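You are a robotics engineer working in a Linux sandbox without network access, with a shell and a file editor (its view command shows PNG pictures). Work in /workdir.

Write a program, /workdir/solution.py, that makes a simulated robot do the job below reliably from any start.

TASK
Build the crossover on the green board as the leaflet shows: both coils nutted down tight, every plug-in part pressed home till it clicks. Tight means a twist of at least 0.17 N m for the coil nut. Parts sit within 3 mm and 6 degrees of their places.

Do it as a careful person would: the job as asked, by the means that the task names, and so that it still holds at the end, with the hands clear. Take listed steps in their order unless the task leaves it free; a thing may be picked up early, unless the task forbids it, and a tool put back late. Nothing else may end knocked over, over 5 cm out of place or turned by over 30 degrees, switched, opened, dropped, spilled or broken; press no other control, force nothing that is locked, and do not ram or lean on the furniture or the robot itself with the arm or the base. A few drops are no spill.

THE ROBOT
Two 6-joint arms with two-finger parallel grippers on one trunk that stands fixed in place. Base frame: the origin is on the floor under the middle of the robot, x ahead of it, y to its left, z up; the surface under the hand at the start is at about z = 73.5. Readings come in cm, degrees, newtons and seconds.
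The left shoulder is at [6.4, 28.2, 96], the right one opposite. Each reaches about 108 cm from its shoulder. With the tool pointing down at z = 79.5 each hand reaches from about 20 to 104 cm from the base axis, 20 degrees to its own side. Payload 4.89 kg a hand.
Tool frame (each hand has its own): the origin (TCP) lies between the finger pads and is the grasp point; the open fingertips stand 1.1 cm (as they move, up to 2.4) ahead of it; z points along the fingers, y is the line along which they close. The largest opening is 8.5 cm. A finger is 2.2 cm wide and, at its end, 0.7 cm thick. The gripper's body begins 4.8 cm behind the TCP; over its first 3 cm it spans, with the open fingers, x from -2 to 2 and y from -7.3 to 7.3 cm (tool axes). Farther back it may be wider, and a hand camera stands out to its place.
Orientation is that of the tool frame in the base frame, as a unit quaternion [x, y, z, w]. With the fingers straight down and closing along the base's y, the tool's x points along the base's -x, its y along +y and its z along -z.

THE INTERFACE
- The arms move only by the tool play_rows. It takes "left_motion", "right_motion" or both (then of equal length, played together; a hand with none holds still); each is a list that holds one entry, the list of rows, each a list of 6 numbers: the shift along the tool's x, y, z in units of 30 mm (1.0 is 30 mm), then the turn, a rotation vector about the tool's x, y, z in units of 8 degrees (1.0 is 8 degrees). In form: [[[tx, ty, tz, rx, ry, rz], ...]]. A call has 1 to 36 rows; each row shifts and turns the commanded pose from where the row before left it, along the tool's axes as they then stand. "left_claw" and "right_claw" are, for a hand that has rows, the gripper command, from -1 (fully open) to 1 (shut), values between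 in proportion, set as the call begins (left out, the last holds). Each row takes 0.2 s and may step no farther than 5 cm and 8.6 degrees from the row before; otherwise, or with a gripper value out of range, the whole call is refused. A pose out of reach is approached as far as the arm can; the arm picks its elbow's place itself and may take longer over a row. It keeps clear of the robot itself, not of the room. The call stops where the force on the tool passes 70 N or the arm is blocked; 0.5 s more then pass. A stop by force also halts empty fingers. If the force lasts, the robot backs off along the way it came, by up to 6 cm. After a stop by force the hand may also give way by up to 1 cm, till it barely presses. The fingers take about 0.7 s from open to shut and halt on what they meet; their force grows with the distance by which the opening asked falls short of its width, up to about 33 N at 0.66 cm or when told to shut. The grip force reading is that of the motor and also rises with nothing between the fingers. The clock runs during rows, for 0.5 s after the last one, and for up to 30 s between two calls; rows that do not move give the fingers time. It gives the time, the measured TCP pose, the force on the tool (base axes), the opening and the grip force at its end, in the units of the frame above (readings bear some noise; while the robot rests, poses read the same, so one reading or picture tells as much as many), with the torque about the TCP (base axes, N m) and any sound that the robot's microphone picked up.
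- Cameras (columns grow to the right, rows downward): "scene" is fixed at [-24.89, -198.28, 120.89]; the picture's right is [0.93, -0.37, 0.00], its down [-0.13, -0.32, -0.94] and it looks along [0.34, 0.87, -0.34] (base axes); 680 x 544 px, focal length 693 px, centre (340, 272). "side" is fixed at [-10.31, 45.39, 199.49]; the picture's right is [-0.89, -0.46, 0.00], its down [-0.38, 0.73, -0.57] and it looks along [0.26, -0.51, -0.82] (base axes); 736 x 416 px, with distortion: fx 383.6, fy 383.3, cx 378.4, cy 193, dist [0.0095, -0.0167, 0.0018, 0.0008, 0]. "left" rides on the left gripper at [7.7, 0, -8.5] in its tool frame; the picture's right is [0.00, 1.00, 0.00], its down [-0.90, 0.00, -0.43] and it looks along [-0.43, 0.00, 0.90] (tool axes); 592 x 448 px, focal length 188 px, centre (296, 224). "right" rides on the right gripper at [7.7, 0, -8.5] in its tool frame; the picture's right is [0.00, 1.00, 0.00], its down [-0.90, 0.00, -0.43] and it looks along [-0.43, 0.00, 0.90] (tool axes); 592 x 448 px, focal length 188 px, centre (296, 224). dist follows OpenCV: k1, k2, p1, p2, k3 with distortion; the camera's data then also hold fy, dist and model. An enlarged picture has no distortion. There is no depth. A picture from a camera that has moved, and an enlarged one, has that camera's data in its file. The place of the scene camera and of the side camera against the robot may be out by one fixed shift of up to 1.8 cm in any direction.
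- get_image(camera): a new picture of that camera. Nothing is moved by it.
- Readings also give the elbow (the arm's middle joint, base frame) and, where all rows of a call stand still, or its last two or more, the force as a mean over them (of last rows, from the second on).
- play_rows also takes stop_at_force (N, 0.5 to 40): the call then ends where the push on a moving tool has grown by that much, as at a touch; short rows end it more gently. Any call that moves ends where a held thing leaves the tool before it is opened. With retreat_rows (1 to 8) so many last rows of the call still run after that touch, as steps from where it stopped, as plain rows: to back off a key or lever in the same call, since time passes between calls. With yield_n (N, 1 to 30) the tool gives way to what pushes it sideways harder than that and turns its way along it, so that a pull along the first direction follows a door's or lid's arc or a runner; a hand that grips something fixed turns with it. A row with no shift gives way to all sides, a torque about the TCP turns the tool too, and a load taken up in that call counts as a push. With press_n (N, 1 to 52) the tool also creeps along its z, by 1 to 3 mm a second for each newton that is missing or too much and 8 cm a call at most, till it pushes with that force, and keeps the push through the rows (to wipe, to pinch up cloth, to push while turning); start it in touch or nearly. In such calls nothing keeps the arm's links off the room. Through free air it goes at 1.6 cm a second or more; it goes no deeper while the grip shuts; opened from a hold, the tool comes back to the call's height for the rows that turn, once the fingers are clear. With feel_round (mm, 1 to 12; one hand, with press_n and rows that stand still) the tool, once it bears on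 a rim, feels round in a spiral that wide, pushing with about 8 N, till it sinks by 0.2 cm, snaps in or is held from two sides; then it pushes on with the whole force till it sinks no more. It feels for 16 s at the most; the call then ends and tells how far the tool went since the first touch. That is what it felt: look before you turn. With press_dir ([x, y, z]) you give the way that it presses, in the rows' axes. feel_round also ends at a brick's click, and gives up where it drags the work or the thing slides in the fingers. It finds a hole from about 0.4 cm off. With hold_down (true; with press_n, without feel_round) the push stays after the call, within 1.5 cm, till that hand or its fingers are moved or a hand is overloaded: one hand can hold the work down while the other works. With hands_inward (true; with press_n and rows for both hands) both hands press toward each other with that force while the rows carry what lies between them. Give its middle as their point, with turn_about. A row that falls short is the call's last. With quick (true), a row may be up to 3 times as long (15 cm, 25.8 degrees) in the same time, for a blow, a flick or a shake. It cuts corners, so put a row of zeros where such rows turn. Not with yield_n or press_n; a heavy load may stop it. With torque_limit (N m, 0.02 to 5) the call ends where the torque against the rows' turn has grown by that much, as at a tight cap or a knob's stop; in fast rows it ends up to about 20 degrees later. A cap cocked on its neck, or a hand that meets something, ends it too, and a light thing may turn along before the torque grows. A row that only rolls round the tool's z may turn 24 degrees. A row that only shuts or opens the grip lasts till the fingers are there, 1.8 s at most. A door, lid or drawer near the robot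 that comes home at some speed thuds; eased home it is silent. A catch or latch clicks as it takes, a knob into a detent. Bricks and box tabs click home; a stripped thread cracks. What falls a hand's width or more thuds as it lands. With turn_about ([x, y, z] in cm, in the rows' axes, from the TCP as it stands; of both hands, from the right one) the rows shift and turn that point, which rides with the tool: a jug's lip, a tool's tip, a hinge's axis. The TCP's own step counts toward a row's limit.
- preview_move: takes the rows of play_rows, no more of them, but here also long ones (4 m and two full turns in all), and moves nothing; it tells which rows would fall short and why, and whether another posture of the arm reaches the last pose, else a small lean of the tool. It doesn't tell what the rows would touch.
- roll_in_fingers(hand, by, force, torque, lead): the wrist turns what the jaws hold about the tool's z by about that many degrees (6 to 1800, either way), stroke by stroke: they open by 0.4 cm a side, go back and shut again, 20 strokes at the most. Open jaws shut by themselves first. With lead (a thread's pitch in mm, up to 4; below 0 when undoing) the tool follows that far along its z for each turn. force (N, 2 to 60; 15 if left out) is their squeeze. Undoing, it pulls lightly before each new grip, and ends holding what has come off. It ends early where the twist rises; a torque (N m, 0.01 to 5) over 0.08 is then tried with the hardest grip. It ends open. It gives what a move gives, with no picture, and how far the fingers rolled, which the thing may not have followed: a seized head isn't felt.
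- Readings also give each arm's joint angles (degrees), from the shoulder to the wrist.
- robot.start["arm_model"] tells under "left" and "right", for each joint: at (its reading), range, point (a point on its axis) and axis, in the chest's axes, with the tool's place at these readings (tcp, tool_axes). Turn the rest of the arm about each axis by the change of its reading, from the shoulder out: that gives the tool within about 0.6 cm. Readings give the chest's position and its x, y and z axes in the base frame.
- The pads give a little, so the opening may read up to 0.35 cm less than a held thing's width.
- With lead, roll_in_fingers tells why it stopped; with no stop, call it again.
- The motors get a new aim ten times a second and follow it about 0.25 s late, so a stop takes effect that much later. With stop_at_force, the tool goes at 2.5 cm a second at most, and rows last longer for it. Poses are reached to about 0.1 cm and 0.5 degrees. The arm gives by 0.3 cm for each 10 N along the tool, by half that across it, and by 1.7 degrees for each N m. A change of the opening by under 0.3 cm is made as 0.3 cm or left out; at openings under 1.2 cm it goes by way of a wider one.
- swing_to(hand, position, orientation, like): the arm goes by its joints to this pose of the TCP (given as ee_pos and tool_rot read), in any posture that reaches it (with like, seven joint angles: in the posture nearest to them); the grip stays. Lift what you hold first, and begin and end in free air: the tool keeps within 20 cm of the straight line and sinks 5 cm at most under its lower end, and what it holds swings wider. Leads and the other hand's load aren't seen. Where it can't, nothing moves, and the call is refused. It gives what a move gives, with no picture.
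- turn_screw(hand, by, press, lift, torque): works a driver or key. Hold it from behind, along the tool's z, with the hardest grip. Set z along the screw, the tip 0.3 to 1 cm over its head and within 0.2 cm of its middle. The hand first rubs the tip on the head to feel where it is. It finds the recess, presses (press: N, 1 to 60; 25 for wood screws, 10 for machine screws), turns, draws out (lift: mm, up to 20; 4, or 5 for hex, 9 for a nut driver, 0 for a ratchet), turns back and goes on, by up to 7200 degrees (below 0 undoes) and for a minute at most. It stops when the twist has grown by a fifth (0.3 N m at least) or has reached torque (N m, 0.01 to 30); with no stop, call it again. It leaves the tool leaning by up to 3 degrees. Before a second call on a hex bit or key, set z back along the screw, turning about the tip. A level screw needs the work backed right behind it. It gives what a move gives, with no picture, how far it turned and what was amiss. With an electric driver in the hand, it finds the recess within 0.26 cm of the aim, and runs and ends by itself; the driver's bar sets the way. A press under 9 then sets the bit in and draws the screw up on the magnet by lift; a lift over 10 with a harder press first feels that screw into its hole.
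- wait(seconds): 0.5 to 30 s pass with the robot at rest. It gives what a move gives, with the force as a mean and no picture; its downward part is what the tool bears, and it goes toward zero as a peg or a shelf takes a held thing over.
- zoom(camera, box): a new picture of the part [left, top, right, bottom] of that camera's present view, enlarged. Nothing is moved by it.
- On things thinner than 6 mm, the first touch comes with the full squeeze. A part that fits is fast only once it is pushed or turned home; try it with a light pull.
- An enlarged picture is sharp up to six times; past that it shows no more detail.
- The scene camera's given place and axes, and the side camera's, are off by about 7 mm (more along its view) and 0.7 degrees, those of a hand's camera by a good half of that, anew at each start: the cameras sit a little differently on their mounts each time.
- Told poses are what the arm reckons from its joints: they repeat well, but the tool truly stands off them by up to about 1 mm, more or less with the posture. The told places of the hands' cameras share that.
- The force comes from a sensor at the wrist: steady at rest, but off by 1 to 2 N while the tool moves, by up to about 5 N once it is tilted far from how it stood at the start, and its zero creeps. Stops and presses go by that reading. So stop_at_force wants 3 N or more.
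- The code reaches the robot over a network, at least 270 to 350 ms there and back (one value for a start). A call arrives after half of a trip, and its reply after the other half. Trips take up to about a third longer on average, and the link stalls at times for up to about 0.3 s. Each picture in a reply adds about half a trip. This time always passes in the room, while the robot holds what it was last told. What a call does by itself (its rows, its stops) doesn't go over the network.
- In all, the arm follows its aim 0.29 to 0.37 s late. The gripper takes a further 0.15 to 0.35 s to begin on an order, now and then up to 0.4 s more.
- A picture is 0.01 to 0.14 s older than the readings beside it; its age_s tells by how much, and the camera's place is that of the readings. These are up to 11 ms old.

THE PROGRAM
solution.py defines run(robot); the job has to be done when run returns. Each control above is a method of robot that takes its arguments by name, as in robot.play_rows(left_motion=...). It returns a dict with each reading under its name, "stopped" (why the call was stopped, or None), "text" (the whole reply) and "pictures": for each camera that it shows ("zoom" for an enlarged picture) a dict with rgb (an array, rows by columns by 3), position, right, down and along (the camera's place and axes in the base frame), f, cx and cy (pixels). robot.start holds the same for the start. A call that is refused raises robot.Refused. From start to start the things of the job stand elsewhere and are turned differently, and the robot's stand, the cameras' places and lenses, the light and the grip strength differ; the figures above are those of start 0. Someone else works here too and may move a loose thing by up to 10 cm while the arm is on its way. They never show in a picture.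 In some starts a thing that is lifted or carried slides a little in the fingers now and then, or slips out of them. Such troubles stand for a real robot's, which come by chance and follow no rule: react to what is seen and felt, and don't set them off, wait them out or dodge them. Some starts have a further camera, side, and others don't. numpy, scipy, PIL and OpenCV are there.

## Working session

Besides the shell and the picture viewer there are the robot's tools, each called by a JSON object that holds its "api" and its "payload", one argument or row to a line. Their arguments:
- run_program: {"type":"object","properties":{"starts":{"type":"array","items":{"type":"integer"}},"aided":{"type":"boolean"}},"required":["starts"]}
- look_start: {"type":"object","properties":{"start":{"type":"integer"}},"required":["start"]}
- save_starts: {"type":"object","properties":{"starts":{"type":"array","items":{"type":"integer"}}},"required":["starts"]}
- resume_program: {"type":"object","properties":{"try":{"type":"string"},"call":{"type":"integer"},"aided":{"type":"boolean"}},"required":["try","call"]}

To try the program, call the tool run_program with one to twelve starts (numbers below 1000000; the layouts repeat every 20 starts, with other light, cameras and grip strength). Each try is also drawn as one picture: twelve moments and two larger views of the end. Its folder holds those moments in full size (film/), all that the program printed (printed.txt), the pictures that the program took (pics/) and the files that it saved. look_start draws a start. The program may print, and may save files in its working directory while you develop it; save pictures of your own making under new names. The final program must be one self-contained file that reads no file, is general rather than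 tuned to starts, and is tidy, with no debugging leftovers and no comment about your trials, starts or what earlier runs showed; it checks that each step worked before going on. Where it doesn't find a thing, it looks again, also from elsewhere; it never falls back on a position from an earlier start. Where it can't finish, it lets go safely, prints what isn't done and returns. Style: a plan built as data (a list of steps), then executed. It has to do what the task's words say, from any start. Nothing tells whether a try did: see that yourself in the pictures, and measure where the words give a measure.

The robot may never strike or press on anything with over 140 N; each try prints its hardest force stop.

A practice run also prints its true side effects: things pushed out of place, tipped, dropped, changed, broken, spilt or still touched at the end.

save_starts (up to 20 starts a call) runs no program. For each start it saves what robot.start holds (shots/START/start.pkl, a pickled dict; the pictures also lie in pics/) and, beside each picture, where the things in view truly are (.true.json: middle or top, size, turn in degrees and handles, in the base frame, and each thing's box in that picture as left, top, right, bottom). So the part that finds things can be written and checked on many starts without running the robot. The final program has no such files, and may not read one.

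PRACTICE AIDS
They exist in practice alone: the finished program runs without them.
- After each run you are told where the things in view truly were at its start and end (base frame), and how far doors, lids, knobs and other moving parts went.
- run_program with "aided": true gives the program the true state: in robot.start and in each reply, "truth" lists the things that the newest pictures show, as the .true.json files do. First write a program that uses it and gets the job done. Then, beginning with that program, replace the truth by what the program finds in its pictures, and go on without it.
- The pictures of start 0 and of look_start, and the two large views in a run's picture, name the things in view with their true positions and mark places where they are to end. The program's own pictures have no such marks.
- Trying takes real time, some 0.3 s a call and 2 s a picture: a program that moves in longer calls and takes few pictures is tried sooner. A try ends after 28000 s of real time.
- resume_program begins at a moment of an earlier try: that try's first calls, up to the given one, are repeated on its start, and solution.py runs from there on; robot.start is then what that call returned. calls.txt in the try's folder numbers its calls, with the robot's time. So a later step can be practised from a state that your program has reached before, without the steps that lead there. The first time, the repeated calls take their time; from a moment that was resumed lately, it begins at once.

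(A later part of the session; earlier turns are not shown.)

View /workdir/runs/029_start217/film.png

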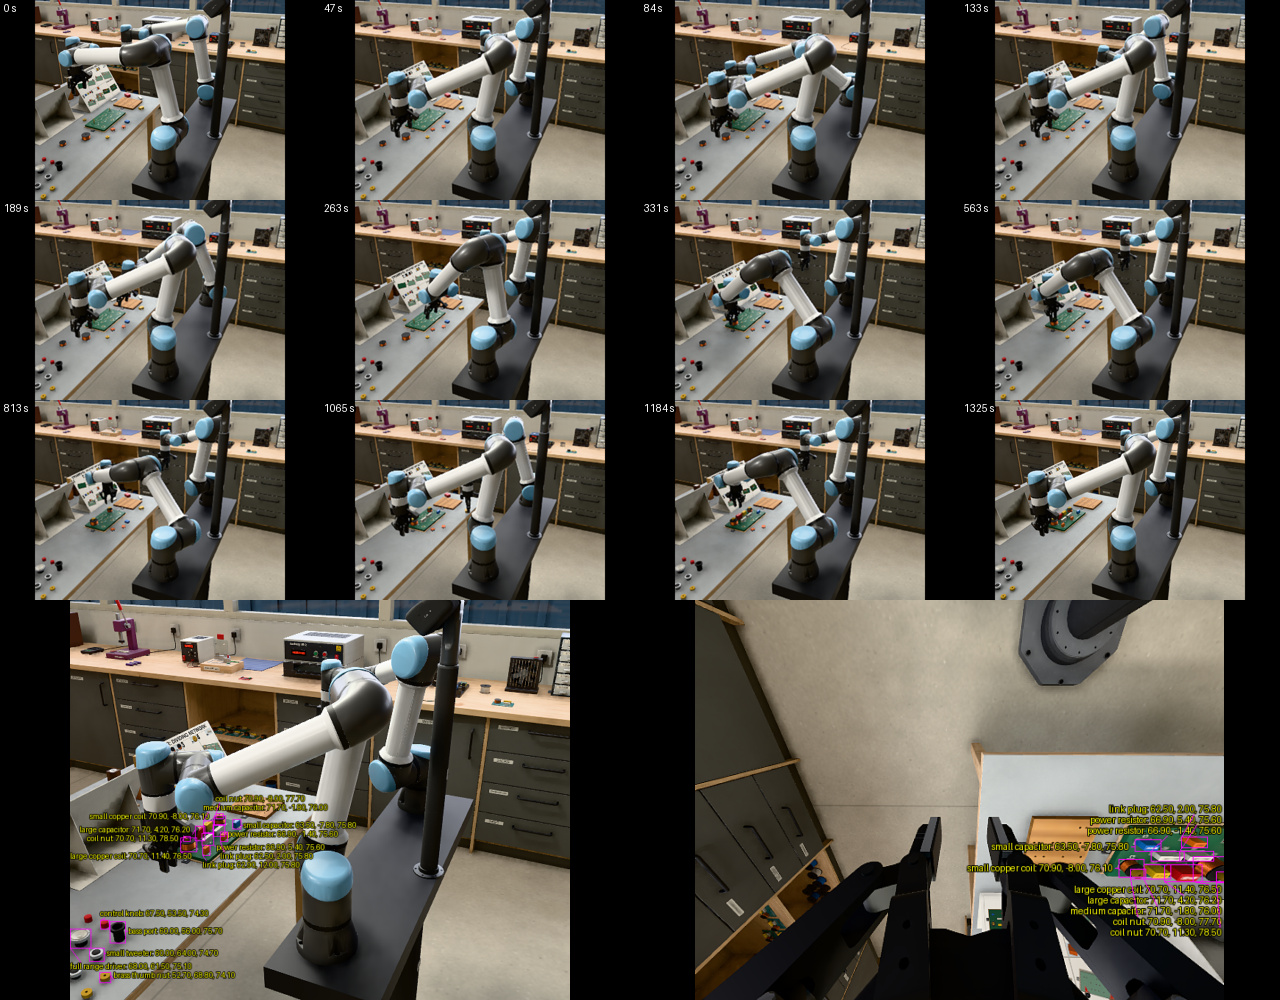

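{"api": "run_program", "payload": {
  "starts": [707,708,709,710,711,712,713,718],
  "aided": false
}}

```text
start 707: the program ran to its end; ended at 1302 s after 479 calls; force stops 0; side effects: none; picture: runs/030_start707/film.png
truly, at the start (base frame, cm): large copper coil middle [65.8, 34.3, 74.9], turned -130.0 degrees; small copper coil middle [52.7, 13.8, 74.5], turned -128.0 degrees; large capacitor middle [53.8, -4.3, 74.7], turned -150.0 degrees; medium capacitor middle [78.2, -30.1, 74.4], turned 79.0 degrees; small capacitor middle [50.8, 3.8, 74.2], turned 46.0 degrees; power resistor middle [51.7, -19.4, 74.1], turned 153.0 degrees; power resistor middle [54.0, -26.5, 74.1], turned -6.0 degrees; link plug middle [60.1, -6.4, 74.1], turned 132.0 degrees; link plug middle [69.1, -3.9, 74.5], turned 98.0 degrees; coil nut middle [77.2, 41.2, 74.1], turned 1.0 degrees; coil nut middle [81.6, 15.0, 74.1], turned -34.0 degrees; diffuser chart middle [96.1, 33.0, 86.8], turned 90.0 degrees; control knob middle [67.5, 63.5, 74.3], turned -90.0 degrees; bass port middle [60.0, 66.0, 75.7], turned -90.0 degrees; control knob middle [73.5, 63.5, 74.3], turned -90.0 degrees; leaflet middle [95.2, -12.5, 86.8], turned -85.0 degrees
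truly, at the end (base frame, cm): large copper coil middle [70.7, 21.3, 76.5], turned -133.0 degrees; small copper coil middle [70.8, 2.0, 76.1], turned -129.0 degrees; large capacitor middle [71.7, 14.2, 76.2], turned 90.0 degrees; medium capacitor middle [71.7, 8.2, 76.0], turned 90.0 degrees; small capacitor middle [63.5, 2.2, 75.8], turned 89.0 degrees; power resistor middle [66.9, 8.6, 75.6], turned 90.0 degrees; power resistor middle [66.9, 15.4, 75.6], turned 90.0 degrees; link plug middle [62.5, 12.0, 75.8], turned 90.0 degrees; link plug middle [62.9, 22.0, 75.8], turned 90.0 degrees; coil nut middle [70.7, 21.3, 78.5], turned -26.0 degrees; coil nut middle [70.9, 2.0, 77.7], turned -65.0 degrees; bass port middle [60.0, 66.0, 75.7], turned -90.0 degrees; control knob middle [67.5, 63.5, 74.3], turned -90.0 degrees; small tweeter middle [60.0, 74.0, 74.7], turned -90.0 degrees; brass thumb nut middle [52.7, 78.8, 74.1], turned -90.0 degrees; full range driver middle [68.0, 71.5, 75.1], turned -90.0 degrees
The nut on L1 bears a twist of 0.28 N m.
The nut on L2 bears a twist of 0.26 N m.
All done.

start 708: the program ran to its end; ended at 1345 s after 518 calls; force stops 0; side effects: none; picture: runs/030_start708/film.png
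truly, at the start (base frame, cm): large copper coil middle [64.6, 46.4, 74.9], turned 56.0 degrees; small copper coil middle [55.2, 8.9, 74.5], turned 102.0 degrees; large capacitor middle [54.0, -4.4, 74.7], turned -122.0 degrees; medium capacitor middle [56.3, -20.3, 74.4], turned -144.0 degrees; small capacitor middle [56.9, -11.2, 74.2], turned 88.0 degrees; power resistor middle [61.8, -0.9, 74.1], turned 70.0 degrees; power resistor middle [79.9, -14.0, 74.1], turned 14.0 degrees; link plug middle [82.5, -4.0, 74.1], turned 105.0 degrees; link plug middle [71.1, -16.7, 74.5], turned 85.0 degrees; coil nut middle [80.0, 33.8, 74.1], turned -131.0 degrees; coil nut middle [56.6, 20.8, 74.1], turned -122.0 degrees; leaflet middle [98.9, -21.7, 86.8], turned -84.0 degrees
truly, at the end (base frame, cm): large copper coil middle [75.7, 11.3, 76.5], turned 56.0 degrees; small copper coil middle [75.8, -8.0, 76.1], turned 102.0 degrees; large capacitor middle [76.7, 4.2, 76.2], turned 90.0 degrees; medium capacitor middle [76.7, -1.8, 76.0], turned 90.0 degrees; small capacitor middle [68.5, -7.8, 75.8], turned 90.0 degrees; power resistor middle [71.9, -1.4, 75.6], turned 90.0 degrees; power resistor middle [71.9, 5.4, 75.6], turned 90.0 degrees; link plug middle [67.5, 2.0, 75.8], turned 90.0 degrees; link plug middle [67.9, 12.0, 75.8], turned 90.0 degrees; coil nut middle [75.9, -8.0, 77.7], turned -165.0 degrees; coil nut middle [75.7, 11.3, 78.5], turned -85.0 degrees; bass port middle [65.0, 56.0, 75.7], turned -90.0 degrees; brass thumb nut middle [57.7, 68.8, 74.1], turned -90.0 degrees; small tweeter middle [65.0, 64.0, 74.7], turned -90.0 degrees; control knob middle [72.5, 53.5, 74.3], turned -90.0 degrees; brass thumb nut middle [57.7, 74.6, 74.1], turned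 -90.0 degrees
The coil nut for L1: the coil nut is no longer where it was seen.
The nut on L1 bears a twist of 0.36 N m.
The nut on L2 bears a twist of 0.28 N m.
All done.

start 709: the program ran to its end; ended at 1219 s after 471 calls; force stops 0; side effects: none; picture: runs/030_start709/film.png
truly, at the start (base frame, cm): large copper coil middle [60.4, 38.9, 74.9], turned -169.0 degrees; small copper coil middle [53.0, 29.5, 74.5], turned 70.0 degrees; large capacitor middle [57.5, -34.1, 74.7], turned -148.0 degrees; medium capacitor middle [43.4, -9.2, 74.4], turned -159.0 degrees; small capacitor middle [57.6, -10.0, 74.6], turned -43.0 degrees; power resistor middle [42.1, -0.7, 74.1], turned -149.0 degrees; power resistor middle [42.2, -33.8, 74.1], turned -47.0 degrees; link plug middle [43.7, -24.8, 74.1], turned -77.0 degrees; link plug middle [69.9, -10.6, 74.1], turned -90.0 degrees; coil nut middle [70.9, 17.9, 74.1], turned -123.0 degrees; coil nut middle [40.7, 21.5, 74.1], turned -58.0 degrees; leaflet middle [85.0, -15.7, 86.8], turned -89.0 degrees; diffuser chart middle [86.1, 28.0, 86.8], turned 90.0 degrees
truly, at the end (base frame, cm): large copper coil middle [60.7, 16.4, 76.5], turned -168.0 degrees; small copper coil middle [60.9, -3.0, 76.1], turned 71.0 degrees; large capacitor middle [61.7, 9.2, 76.2], turned 90.0 degrees; medium capacitor middle [61.7, 3.2, 76.0], turned 90.0 degrees; small capacitor middle [53.5, -2.8, 75.8], turned 90.0 degrees; power resistor middle [56.9, 10.4, 75.6], turned 90.0 degrees; power resistor middle [56.9, 3.6, 75.6], turned 90.0 degrees; link plug middle [52.5, 7.0, 75.8], turned 90.0 degrees; link plug middle [52.9, 17.0, 75.8], turned 90.0 degrees; coil nut middle [60.9, -3.0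, 77.7], turned -153.0 degrees; coil nut middle [60.7, 16.3, 78.5], turned -89.0 degrees; bass port middle [50.0, 61.0, 75.7], turned -90.0 degrees; control knob middle [57.5, 58.5, 74.3], turned -90.0 degrees; small tweeter middle [50.0, 69.0, 74.7], turned -90.0 degrees; full range driver middle [58.0, 66.5, 75.1], turned -90.0 degrees; control knob middle [63.5, 58.5, 74.3], turned -90.0 degrees
The nut on L1 bears a twist of 0.31 N m.
The nut on L2 bears a twist of 0.26 N m.
All done.

start 710: the program ran to its end; ended at 1282 s after 499 calls; force stops 0; side effects: none; picture: runs/030_start710/film.png
truly, at the start (base frame, cm): large copper coil middle [62.8, 24.1, 74.9], turned -52.0 degrees; small copper coil middle [77.2, 32.1, 74.5], turned -165.0 degrees; large capacitor middle [52.2, -14.5, 74.7], turned -9.0 degrees; medium capacitor middle [54.3, -26.8, 74.4], turned -25.0 degrees; small capacitor middle [68.8, -39.9, 74.2], turned -59.0 degrees; power resistor middle [76.5, -11.1, 74.5], turned 73.0 degrees; power resistor middle [61.5, -15.4, 74.1], turned -3.0 degrees; link plug middle [52.5, -7.5, 74.1], turned 154.0 degrees; link plug middle [77.3, -24.1, 74.1], turned -76.0 degrees; coil nut middle [51.3, 2.1, 74.1], turned -85.0 degrees; coil nut middle [71.2, 41.9, 74.1], turned -165.0 degrees; leaflet middle [92.2, -21.8, 86.8], turned -87.0 degrees
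truly, at the end (base frame, cm): large copper coil middle [70.7, 11.3, 76.5], turned -52.0 degrees; small copper coil middle [71.0, -8.0, 76.1], turned -165.0 degrees; large capacitor middle [71.7, 4.2, 76.2], turned 90.0 degrees; medium capacitor middle [71.7, -1.8, 76.0], turned 90.0 degrees; small capacitor middle [63.5, -7.8, 75.8], turned 90.0 degrees; power resistor middle [66.9, 5.4, 75.6], turned 90.0 degrees; power resistor middle [66.9, -1.4, 75.6], turned 90.0 degrees; link plug middle [62.9, 12.0, 75.8], turned 90.0 degrees; link plug middle [62.5, 2.0, 75.8], turned 90.0 degrees; coil nut middle [70.9, -8.0, 77.7], turned -115.0 degrees; coil nut middle [70.7, 11.3, 78.5], turned 165.0 degrees; bass port middle [60.0, 56.0, 75.7], turned -90.0 degrees; small tweeter middle [60.0, 64.0, 74.7], turned -90.0 degrees; brass thumb nut middle [52.7, 68.8, 74.1], turned -90.0 degrees; control knob middle [67.5, 53.5, 74.3], turned -90.0 degrees; full range driver middle [68.0, 61.5, 75.1], turned -90.0 degrees
The nut on L1 bears a twist of 0.25 N m.
The nut on L2 bears a twist of 0.27 N m.
All done.

start 711: the program ran to its end; ended at 1379 s after 516 calls; force stops 0; side effects: none; picture: runs/030_start711/film.png
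truly, at the start (base frame, cm): large copper coil middle [61.0, 31.3, 74.9], turned -4.0 degrees; small copper coil middle [81.3, 32.0, 74.5], turned 171.0 degrees; large capacitor middle [78.9, -28.9, 74.7], turned -1.0 degrees; medium capacitor middle [57.1, 7.2, 74.4], turned -41.0 degrees; small capacitor middle [54.8, -10.5, 74.2], turned 7.0 degrees; power resistor middle [68.3, -30.2, 74.1], turned -161.0 degrees; power resistor middle [79.7, -5.4, 74.1], turned 117.0 degrees; link plug middle [55.7, -18.5, 74.1], turned 21.0 degrees; link plug middle [55.6, -3.6, 74.1], turned 77.0 degrees; coil nut middle [60.6, 18.7, 74.1], turned -125.0 degrees; coil nut middle [59.6, 49.6, 74.1], turned -53.0 degrees; leaflet middle [96.2, -12.6, 86.8], turned -93.0 degrees; bass port middle [65.0, 66.0, 75.7], turned -90.0 degrees; control knob middle [72.5, 63.5, 74.3], turned -90.0 degrees; control knob middle [78.5, 63.5, 74.3], turned -90.0 degrees; full range driver middle [73.0, 71.5, 75.1], turned -90.0 degrees
truly, at the end (base frame, cm): large copper coil middle [75.8, 21.3, 76.5], turned -4.0 degrees; small copper coil middle [76.0, 2.0, 76.1], turned 170.0 degrees; large capacitor middle [76.7, 14.2, 76.2], turned 90.0 degrees; medium capacitor middle [76.7, 8.2, 76.0], turned 89.0 degrees; small capacitor middle [68.5, 2.2, 75.8], turned 90.0 degrees; power resistor middle [71.9, 8.6, 75.6], turned 91.0 degrees; power resistor middle [71.9, 15.4, 75.6], turned 90.0 degrees; link plug middle [67.5, 12.0, 75.8], turned 90.0 degrees; link plug middle [67.9, 22.0, 75.8], turned 90.0 degrees; coil nut middle [75.9, 2.0, 77.7], turned -158.0 degrees; coil nut middle [75.7, 21.3, 78.5], turned -77.0 degrees; bass port middle [65.0, 66.0, 75.7], turned -90.0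 degrees; control knob middle [72.5, 63.5, 74.3], turned -90.0 degrees; small tweeter middle [65.0, 74.0, 74.7], turned -90.0 degrees; brass thumb nut middle [57.7, 78.8, 74.1], turned -90.0 degrees; full range driver middle [73.0, 71.5, 75.1], turned -90.0 degrees
The coil nut for L1: the coil nut is no longer where it was seen.
The nut on L1 bears a twist of 0.30 N m.
The nut on L2 bears a twist of 0.32 N m.
All done.

start 712: the program ran to its end; ended at 1321 s after 477 calls; force stops 0; side effects: none; picture: runs/030_start712/film.png
truly, at the start (base frame, cm): large copper coil middle [61.0, 21.7, 74.9], turned -139.0 degrees; small copper coil middle [58.9, 30.1, 74.5], turned 25.0 degrees; large capacitor middle [60.6, -38.1, 74.7], turned -14.0 degrees; medium capacitor middle [82.0, -19.1, 74.4], turned 110.0 degrees; small capacitor middle [59.2, -6.1, 74.2], turned -31.0 degrees; power resistor middle [83.2, -29.4, 74.1], turned 121.0 degrees; power resistor middle [53.3, -15.4, 74.1], turned 107.0 degrees; link plug middle [69.1, -38.8, 74.1], turned 37.0 degrees; link plug middle [57.1, 4.9, 74.1], turned -144.0 degrees; coil nut middle [82.7, 42.8, 74.1], turned 106.0 degrees; coil nut middle [70.7, 29.2, 74.1], turned 157.0 degrees; leaflet middle [97.2, -22.1, 86.8], turned -91.0 degrees; bass port middle [65.0, 56.0, 75.7], turned -90.0 degrees; control knob middle [72.5, 53.5, 74.3], turned -90.0 degrees
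truly, at the end (base frame, cm): large copper coil middle [75.7, 11.2, 76.5], turned -139.0 degrees; small copper coil middle [75.9, -8.1, 76.1], turned 24.0 degrees; large capacitor middle [76.7, 4.2, 76.2], turned 90.0 degrees; medium capacitor middle [76.7, -1.8, 76.0], turned 90.0 degrees; small capacitor middle [68.5, -7.8, 75.8], turned 90.0 degrees; power resistor middle [71.9, -1.4, 75.6], turned 90.0 degrees; power resistor middle [71.9, 5.4, 75.6], turned 90.0 degrees; link plug middle [67.5, 2.0, 75.8], turned 90.0 degrees; link plug middle [67.9, 12.0, 75.8], turned 90.0 degrees; coil nut middle [75.7, 11.3, 78.5], turned 86.0 degrees; coil nut middle [75.9, -8.0, 77.7], turned 127.0 degrees; bass port middle [65.0, 56.0, 75.7], turned -90.0 degrees; brass thumb nut middle [57.7, 68.8, 74.1], turned -90.0 degrees; small tweeter middle [65.0, 64.0, 74.7], turned -90.0 degrees; control knob middle [72.5, 53.5, 74.3], turned -90.0 degrees; brass thumb nut middle [57.7, 74.6, 74.1], turned -90.0 degrees
The nut on L1 bears a twist of 0.26 N m.
The nut on L2 bears a twist of 0.26 N m.
All done.

start 713: the program ran to its end; ended at 1333 s after 522 calls; force stops 0; side effects: none; picture: runs/030_start713/film.png
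truly, at the start (base frame, cm): large copper coil middle [64.5, 24.9, 74.9], turned 14.0 degrees; small copper coil middle [76.6, 3.5, 74.5], turned -112.0 degrees; large capacitor middle [48.1, 1.0, 74.7], turned -10.0 degrees; medium capacitor middle [72.4, -9.8, 74.6], turned 15.0 degrees; small capacitor middle [45.2, -5.8, 74.2], turned -112.0 degrees; power resistor middle [65.4, -36.0, 74.1], turned -170.0 degrees; power resistor middle [44.2, -33.0, 74.1], turned -53.0 degrees; link plug middle [72.5, -24.9, 74.1], turned 135.0 degrees; link plug middle [46.5, -18.6, 74.1], turned -146.0 degrees; coil nut middle [55.4, 28.2, 74.1], turned -1.0 degrees; coil nut middle [56.9, 22.5, 74.1], turned -13.0 degrees; leaflet middle [85.9, -22.0, 86.8], turned -90.0 degrees; control knob middle [62.5, 53.5, 74.3], turned -90.0 degrees; diffuser chart middle [91.1, 23.0, 86.8], turned 90.0 degrees; bass port middle [55.0, 56.0, 75.7], turned -90.0 degrees; control knob middle [68.5, 53.5, 74.3], turned -90.0 degrees
truly, at the end (base frame, cm): large copper coil middle [65.7, 11.3, 76.5], turned 14.0 degrees; small copper coil middle [66.0, -8.0, 76.1], turned -112.0 degrees; large capacitor middle [66.7, 4.2, 76.2], turned 90.0 degrees; medium capacitor middle [66.7, -1.8, 76.0], turned -90.0 degrees; small capacitor middle [58.5, -7.8, 75.8], turned 90.0 degrees; power resistor middle [61.9, 5.4, 75.6], turned -90.0 degrees; power resistor middle [61.9, -1.4, 75.6], turned 90.0 degrees; link plug middle [57.9, 12.0, 75.8], turned 90.0 degrees; link plug middle [57.5, 2.0, 75.8], turned 90.0 degrees; coil nut middle [65.7, 11.3, 78.5], turned -30.0 degrees; coil nut middle [65.9, -8.0, 77.7], turned -57.0 degrees; bass port middle [55.0, 56.0, 75.7], turned -90.0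 degrees; small tweeter middle [55.0, 64.0, 74.7], turned -90.0 degrees; control knob middle [62.5, 53.5, 74.3], turned -90.0 degrees; brass thumb nut middle [47.7, 68.8, 74.1], turned -90.0 degrees; full range driver middle [63.0, 61.5, 75.1], turned -90.0 degrees
The nut on L1 bears a twist of 0.29 N m.
The nut on L2 bears a twist of 0.23 N m.
The medium capacitor for C2: the right arm was stopped: stopped in row 4 (right hand): the held thing left the tool; the commanded pose is now the measured one.
All done.

start 718: the program ran to its end; ended at 1421 s after 562 calls; force stops 0; side effects: none; picture: runs/030_start718/film.png
truly, at the start (base frame, cm): large copper coil middle [55.6, 24.1, 74.9], turned -77.0 degrees; small copper coil middle [83.3, 48.5, 74.5], turned 111.0 degrees; large capacitor middle [84.0, -29.9, 74.7], turned 95.0 degrees; medium capacitor middle [65.1, -34.6, 74.4], turned 116.0 degrees; small capacitor middle [62.9, 0.3, 74.5], turned 5.0 degrees; power resistor middle [62.0, 6.9, 74.4], turned -172.0 degrees; power resistor middle [58.5, -23.2, 74.1], turned 14.0 degrees; link plug middle [82.2, 1.6, 74.1], turned 79.0 degrees; link plug middle [82.6, -14.9, 74.1], turned 161.0 degrees; coil nut middle [66.6, 32.0, 74.1], turned 4.0 degrees; coil nut middle [56.9, 38.1, 74.1], turned 164.0 degrees; bass port middle [65.0, 61.0, 75.7], turned -90.0 degrees; control knob middle [72.5, 58.5, 74.3], turned -90.0 degrees
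truly, at the end (base frame, cm): large copper coil middle [75.8, 16.3, 76.5], turned -77.0 degrees; small copper coil middle [75.9, -3.0, 76.1], turned 110.0 degrees; large capacitor middle [76.7, 9.2, 76.2], turned 90.0 degrees; medium capacitor middle [76.7, 3.2, 76.0], turned 90.0 degrees; small capacitor middle [68.5, -2.8, 75.8], turned 90.0 degrees; power resistor middle [71.9, 10.4, 75.6], turned 90.0 degrees; power resistor middle [71.9, 3.6, 75.6], turned 90.0 degrees; link plug middle [67.9, 17.0, 75.8], turned 90.0 degrees; link plug middle [67.5, 7.0, 75.8], turned 90.0 degrees; coil nut middle [75.7, 16.3, 78.5], turned -20.0 degrees; coil nut middle [75.9, -3.0, 77.7], turned 129.0 degrees; bass port middle [65.0, 61.0, 75.7], turned -90.0 degrees; brass thumb nut middle [57.7, 73.8, 74.1], turned -90.0 degrees; small tweeter middle [65.0, 69.0, 74.7], turned -90.0 degrees; control knob middle [72.5, 58.5, 74.3], turned -90.0 degrees; full range driver middle [73.0, 66.5, 75.1], turned -90.0 degrees
The nut on L1 bears a twist of 0.27 N m.
The nut on L2 bears a twist of 0.26 N m.
All done.
```

View /workdir/runs/030_start713/film.png

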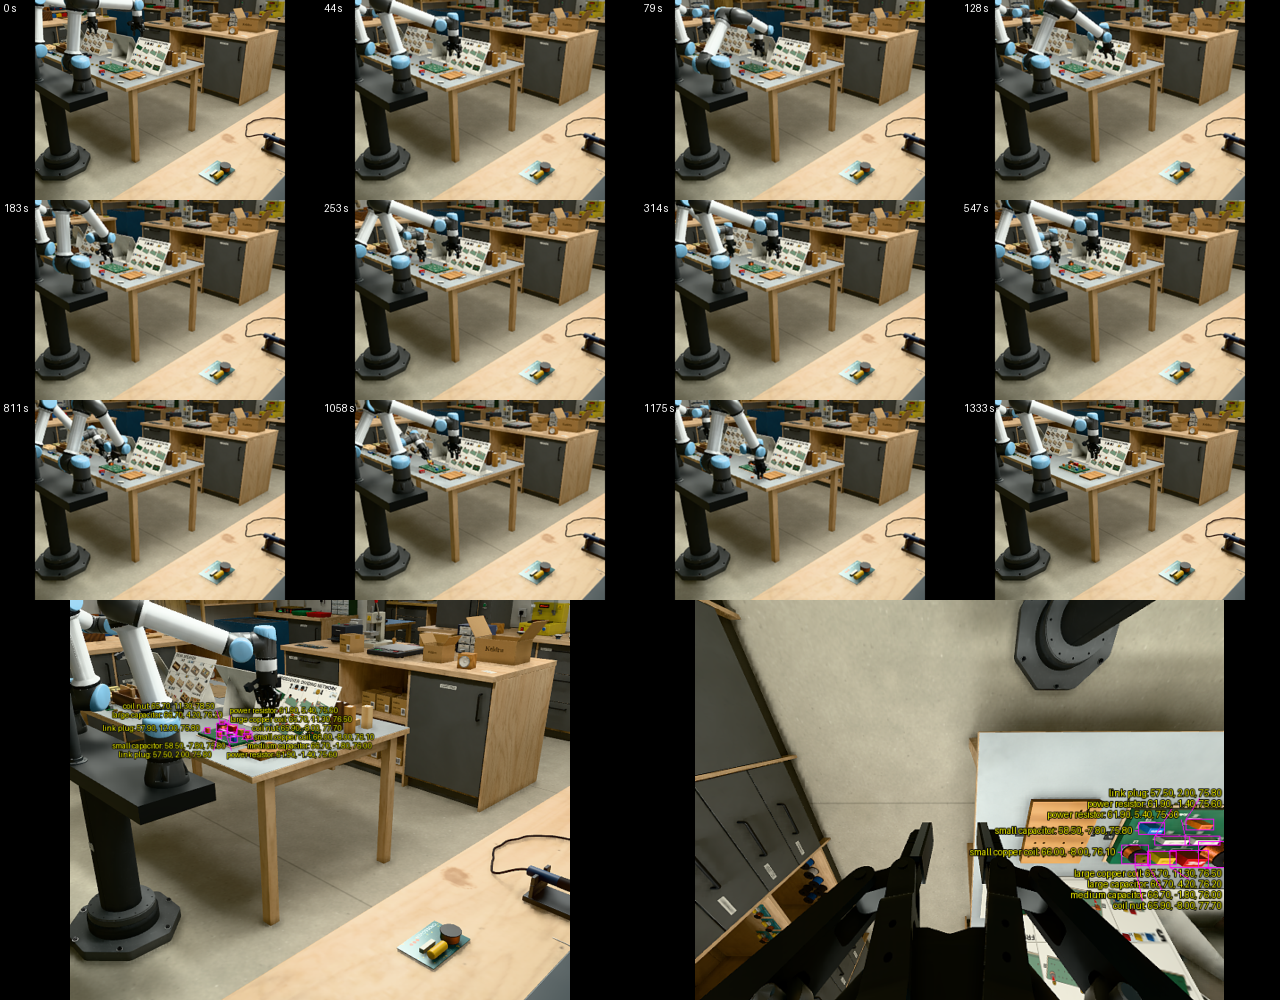

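```bash
cd /workdir && for r in 029_start217 030_start713; do echo == $r; grep -n -i "left the tool" $r runs/$r/calls.txt 2>/dev/null | cut -c1-300; n=$(grep -n -i "left the tool" runs/$r/calls.txt | head -1 | cut -d: -f1); if [ -n "$n" ]; then sed -n "$((n-4)),$((n+3))p" runs/$r/calls.txt | cut -c1-260; else head -5 runs/$r/calls.txt | cut -c1-260; fi; done; cmp solution.py runs/030_start713/solution.py && echo "same file"; grep -il "thud" runs/029_*/calls.txt runs/030_*/calls.txt; cat runs/029_*/printed.txt runs/030_*/printed.txt | grep -v "bears a twist" | sort | uniq -c; cat runs/029_*/printed.txt runs/030_*/printed.txt | grep -o "twist of [0-9.]*" | sort | sed -n '1p;$p'
```

```text
== 029_start217
1 2.9 s play_rows
2 5.3 s play_rows
3 5.7 s zoom
4 8.2 s play_rows
5 8.5 s zoom
== 030_start713
1 2.4 s play_rows
2 4.7 s play_rows
3 5.1 s zoom
4 7.3 s play_rows
5 7.6 s zoom
same file
     20 All done.
      2 The coil nut for L1: the coil nut is no longer where it was seen.
      2 The medium capacitor for C2: the right arm was stopped: stopped in row 4 (right hand): the held thing left the tool; the commanded pose is now the measured one.
twist of 0.23
twist of 0.45
```

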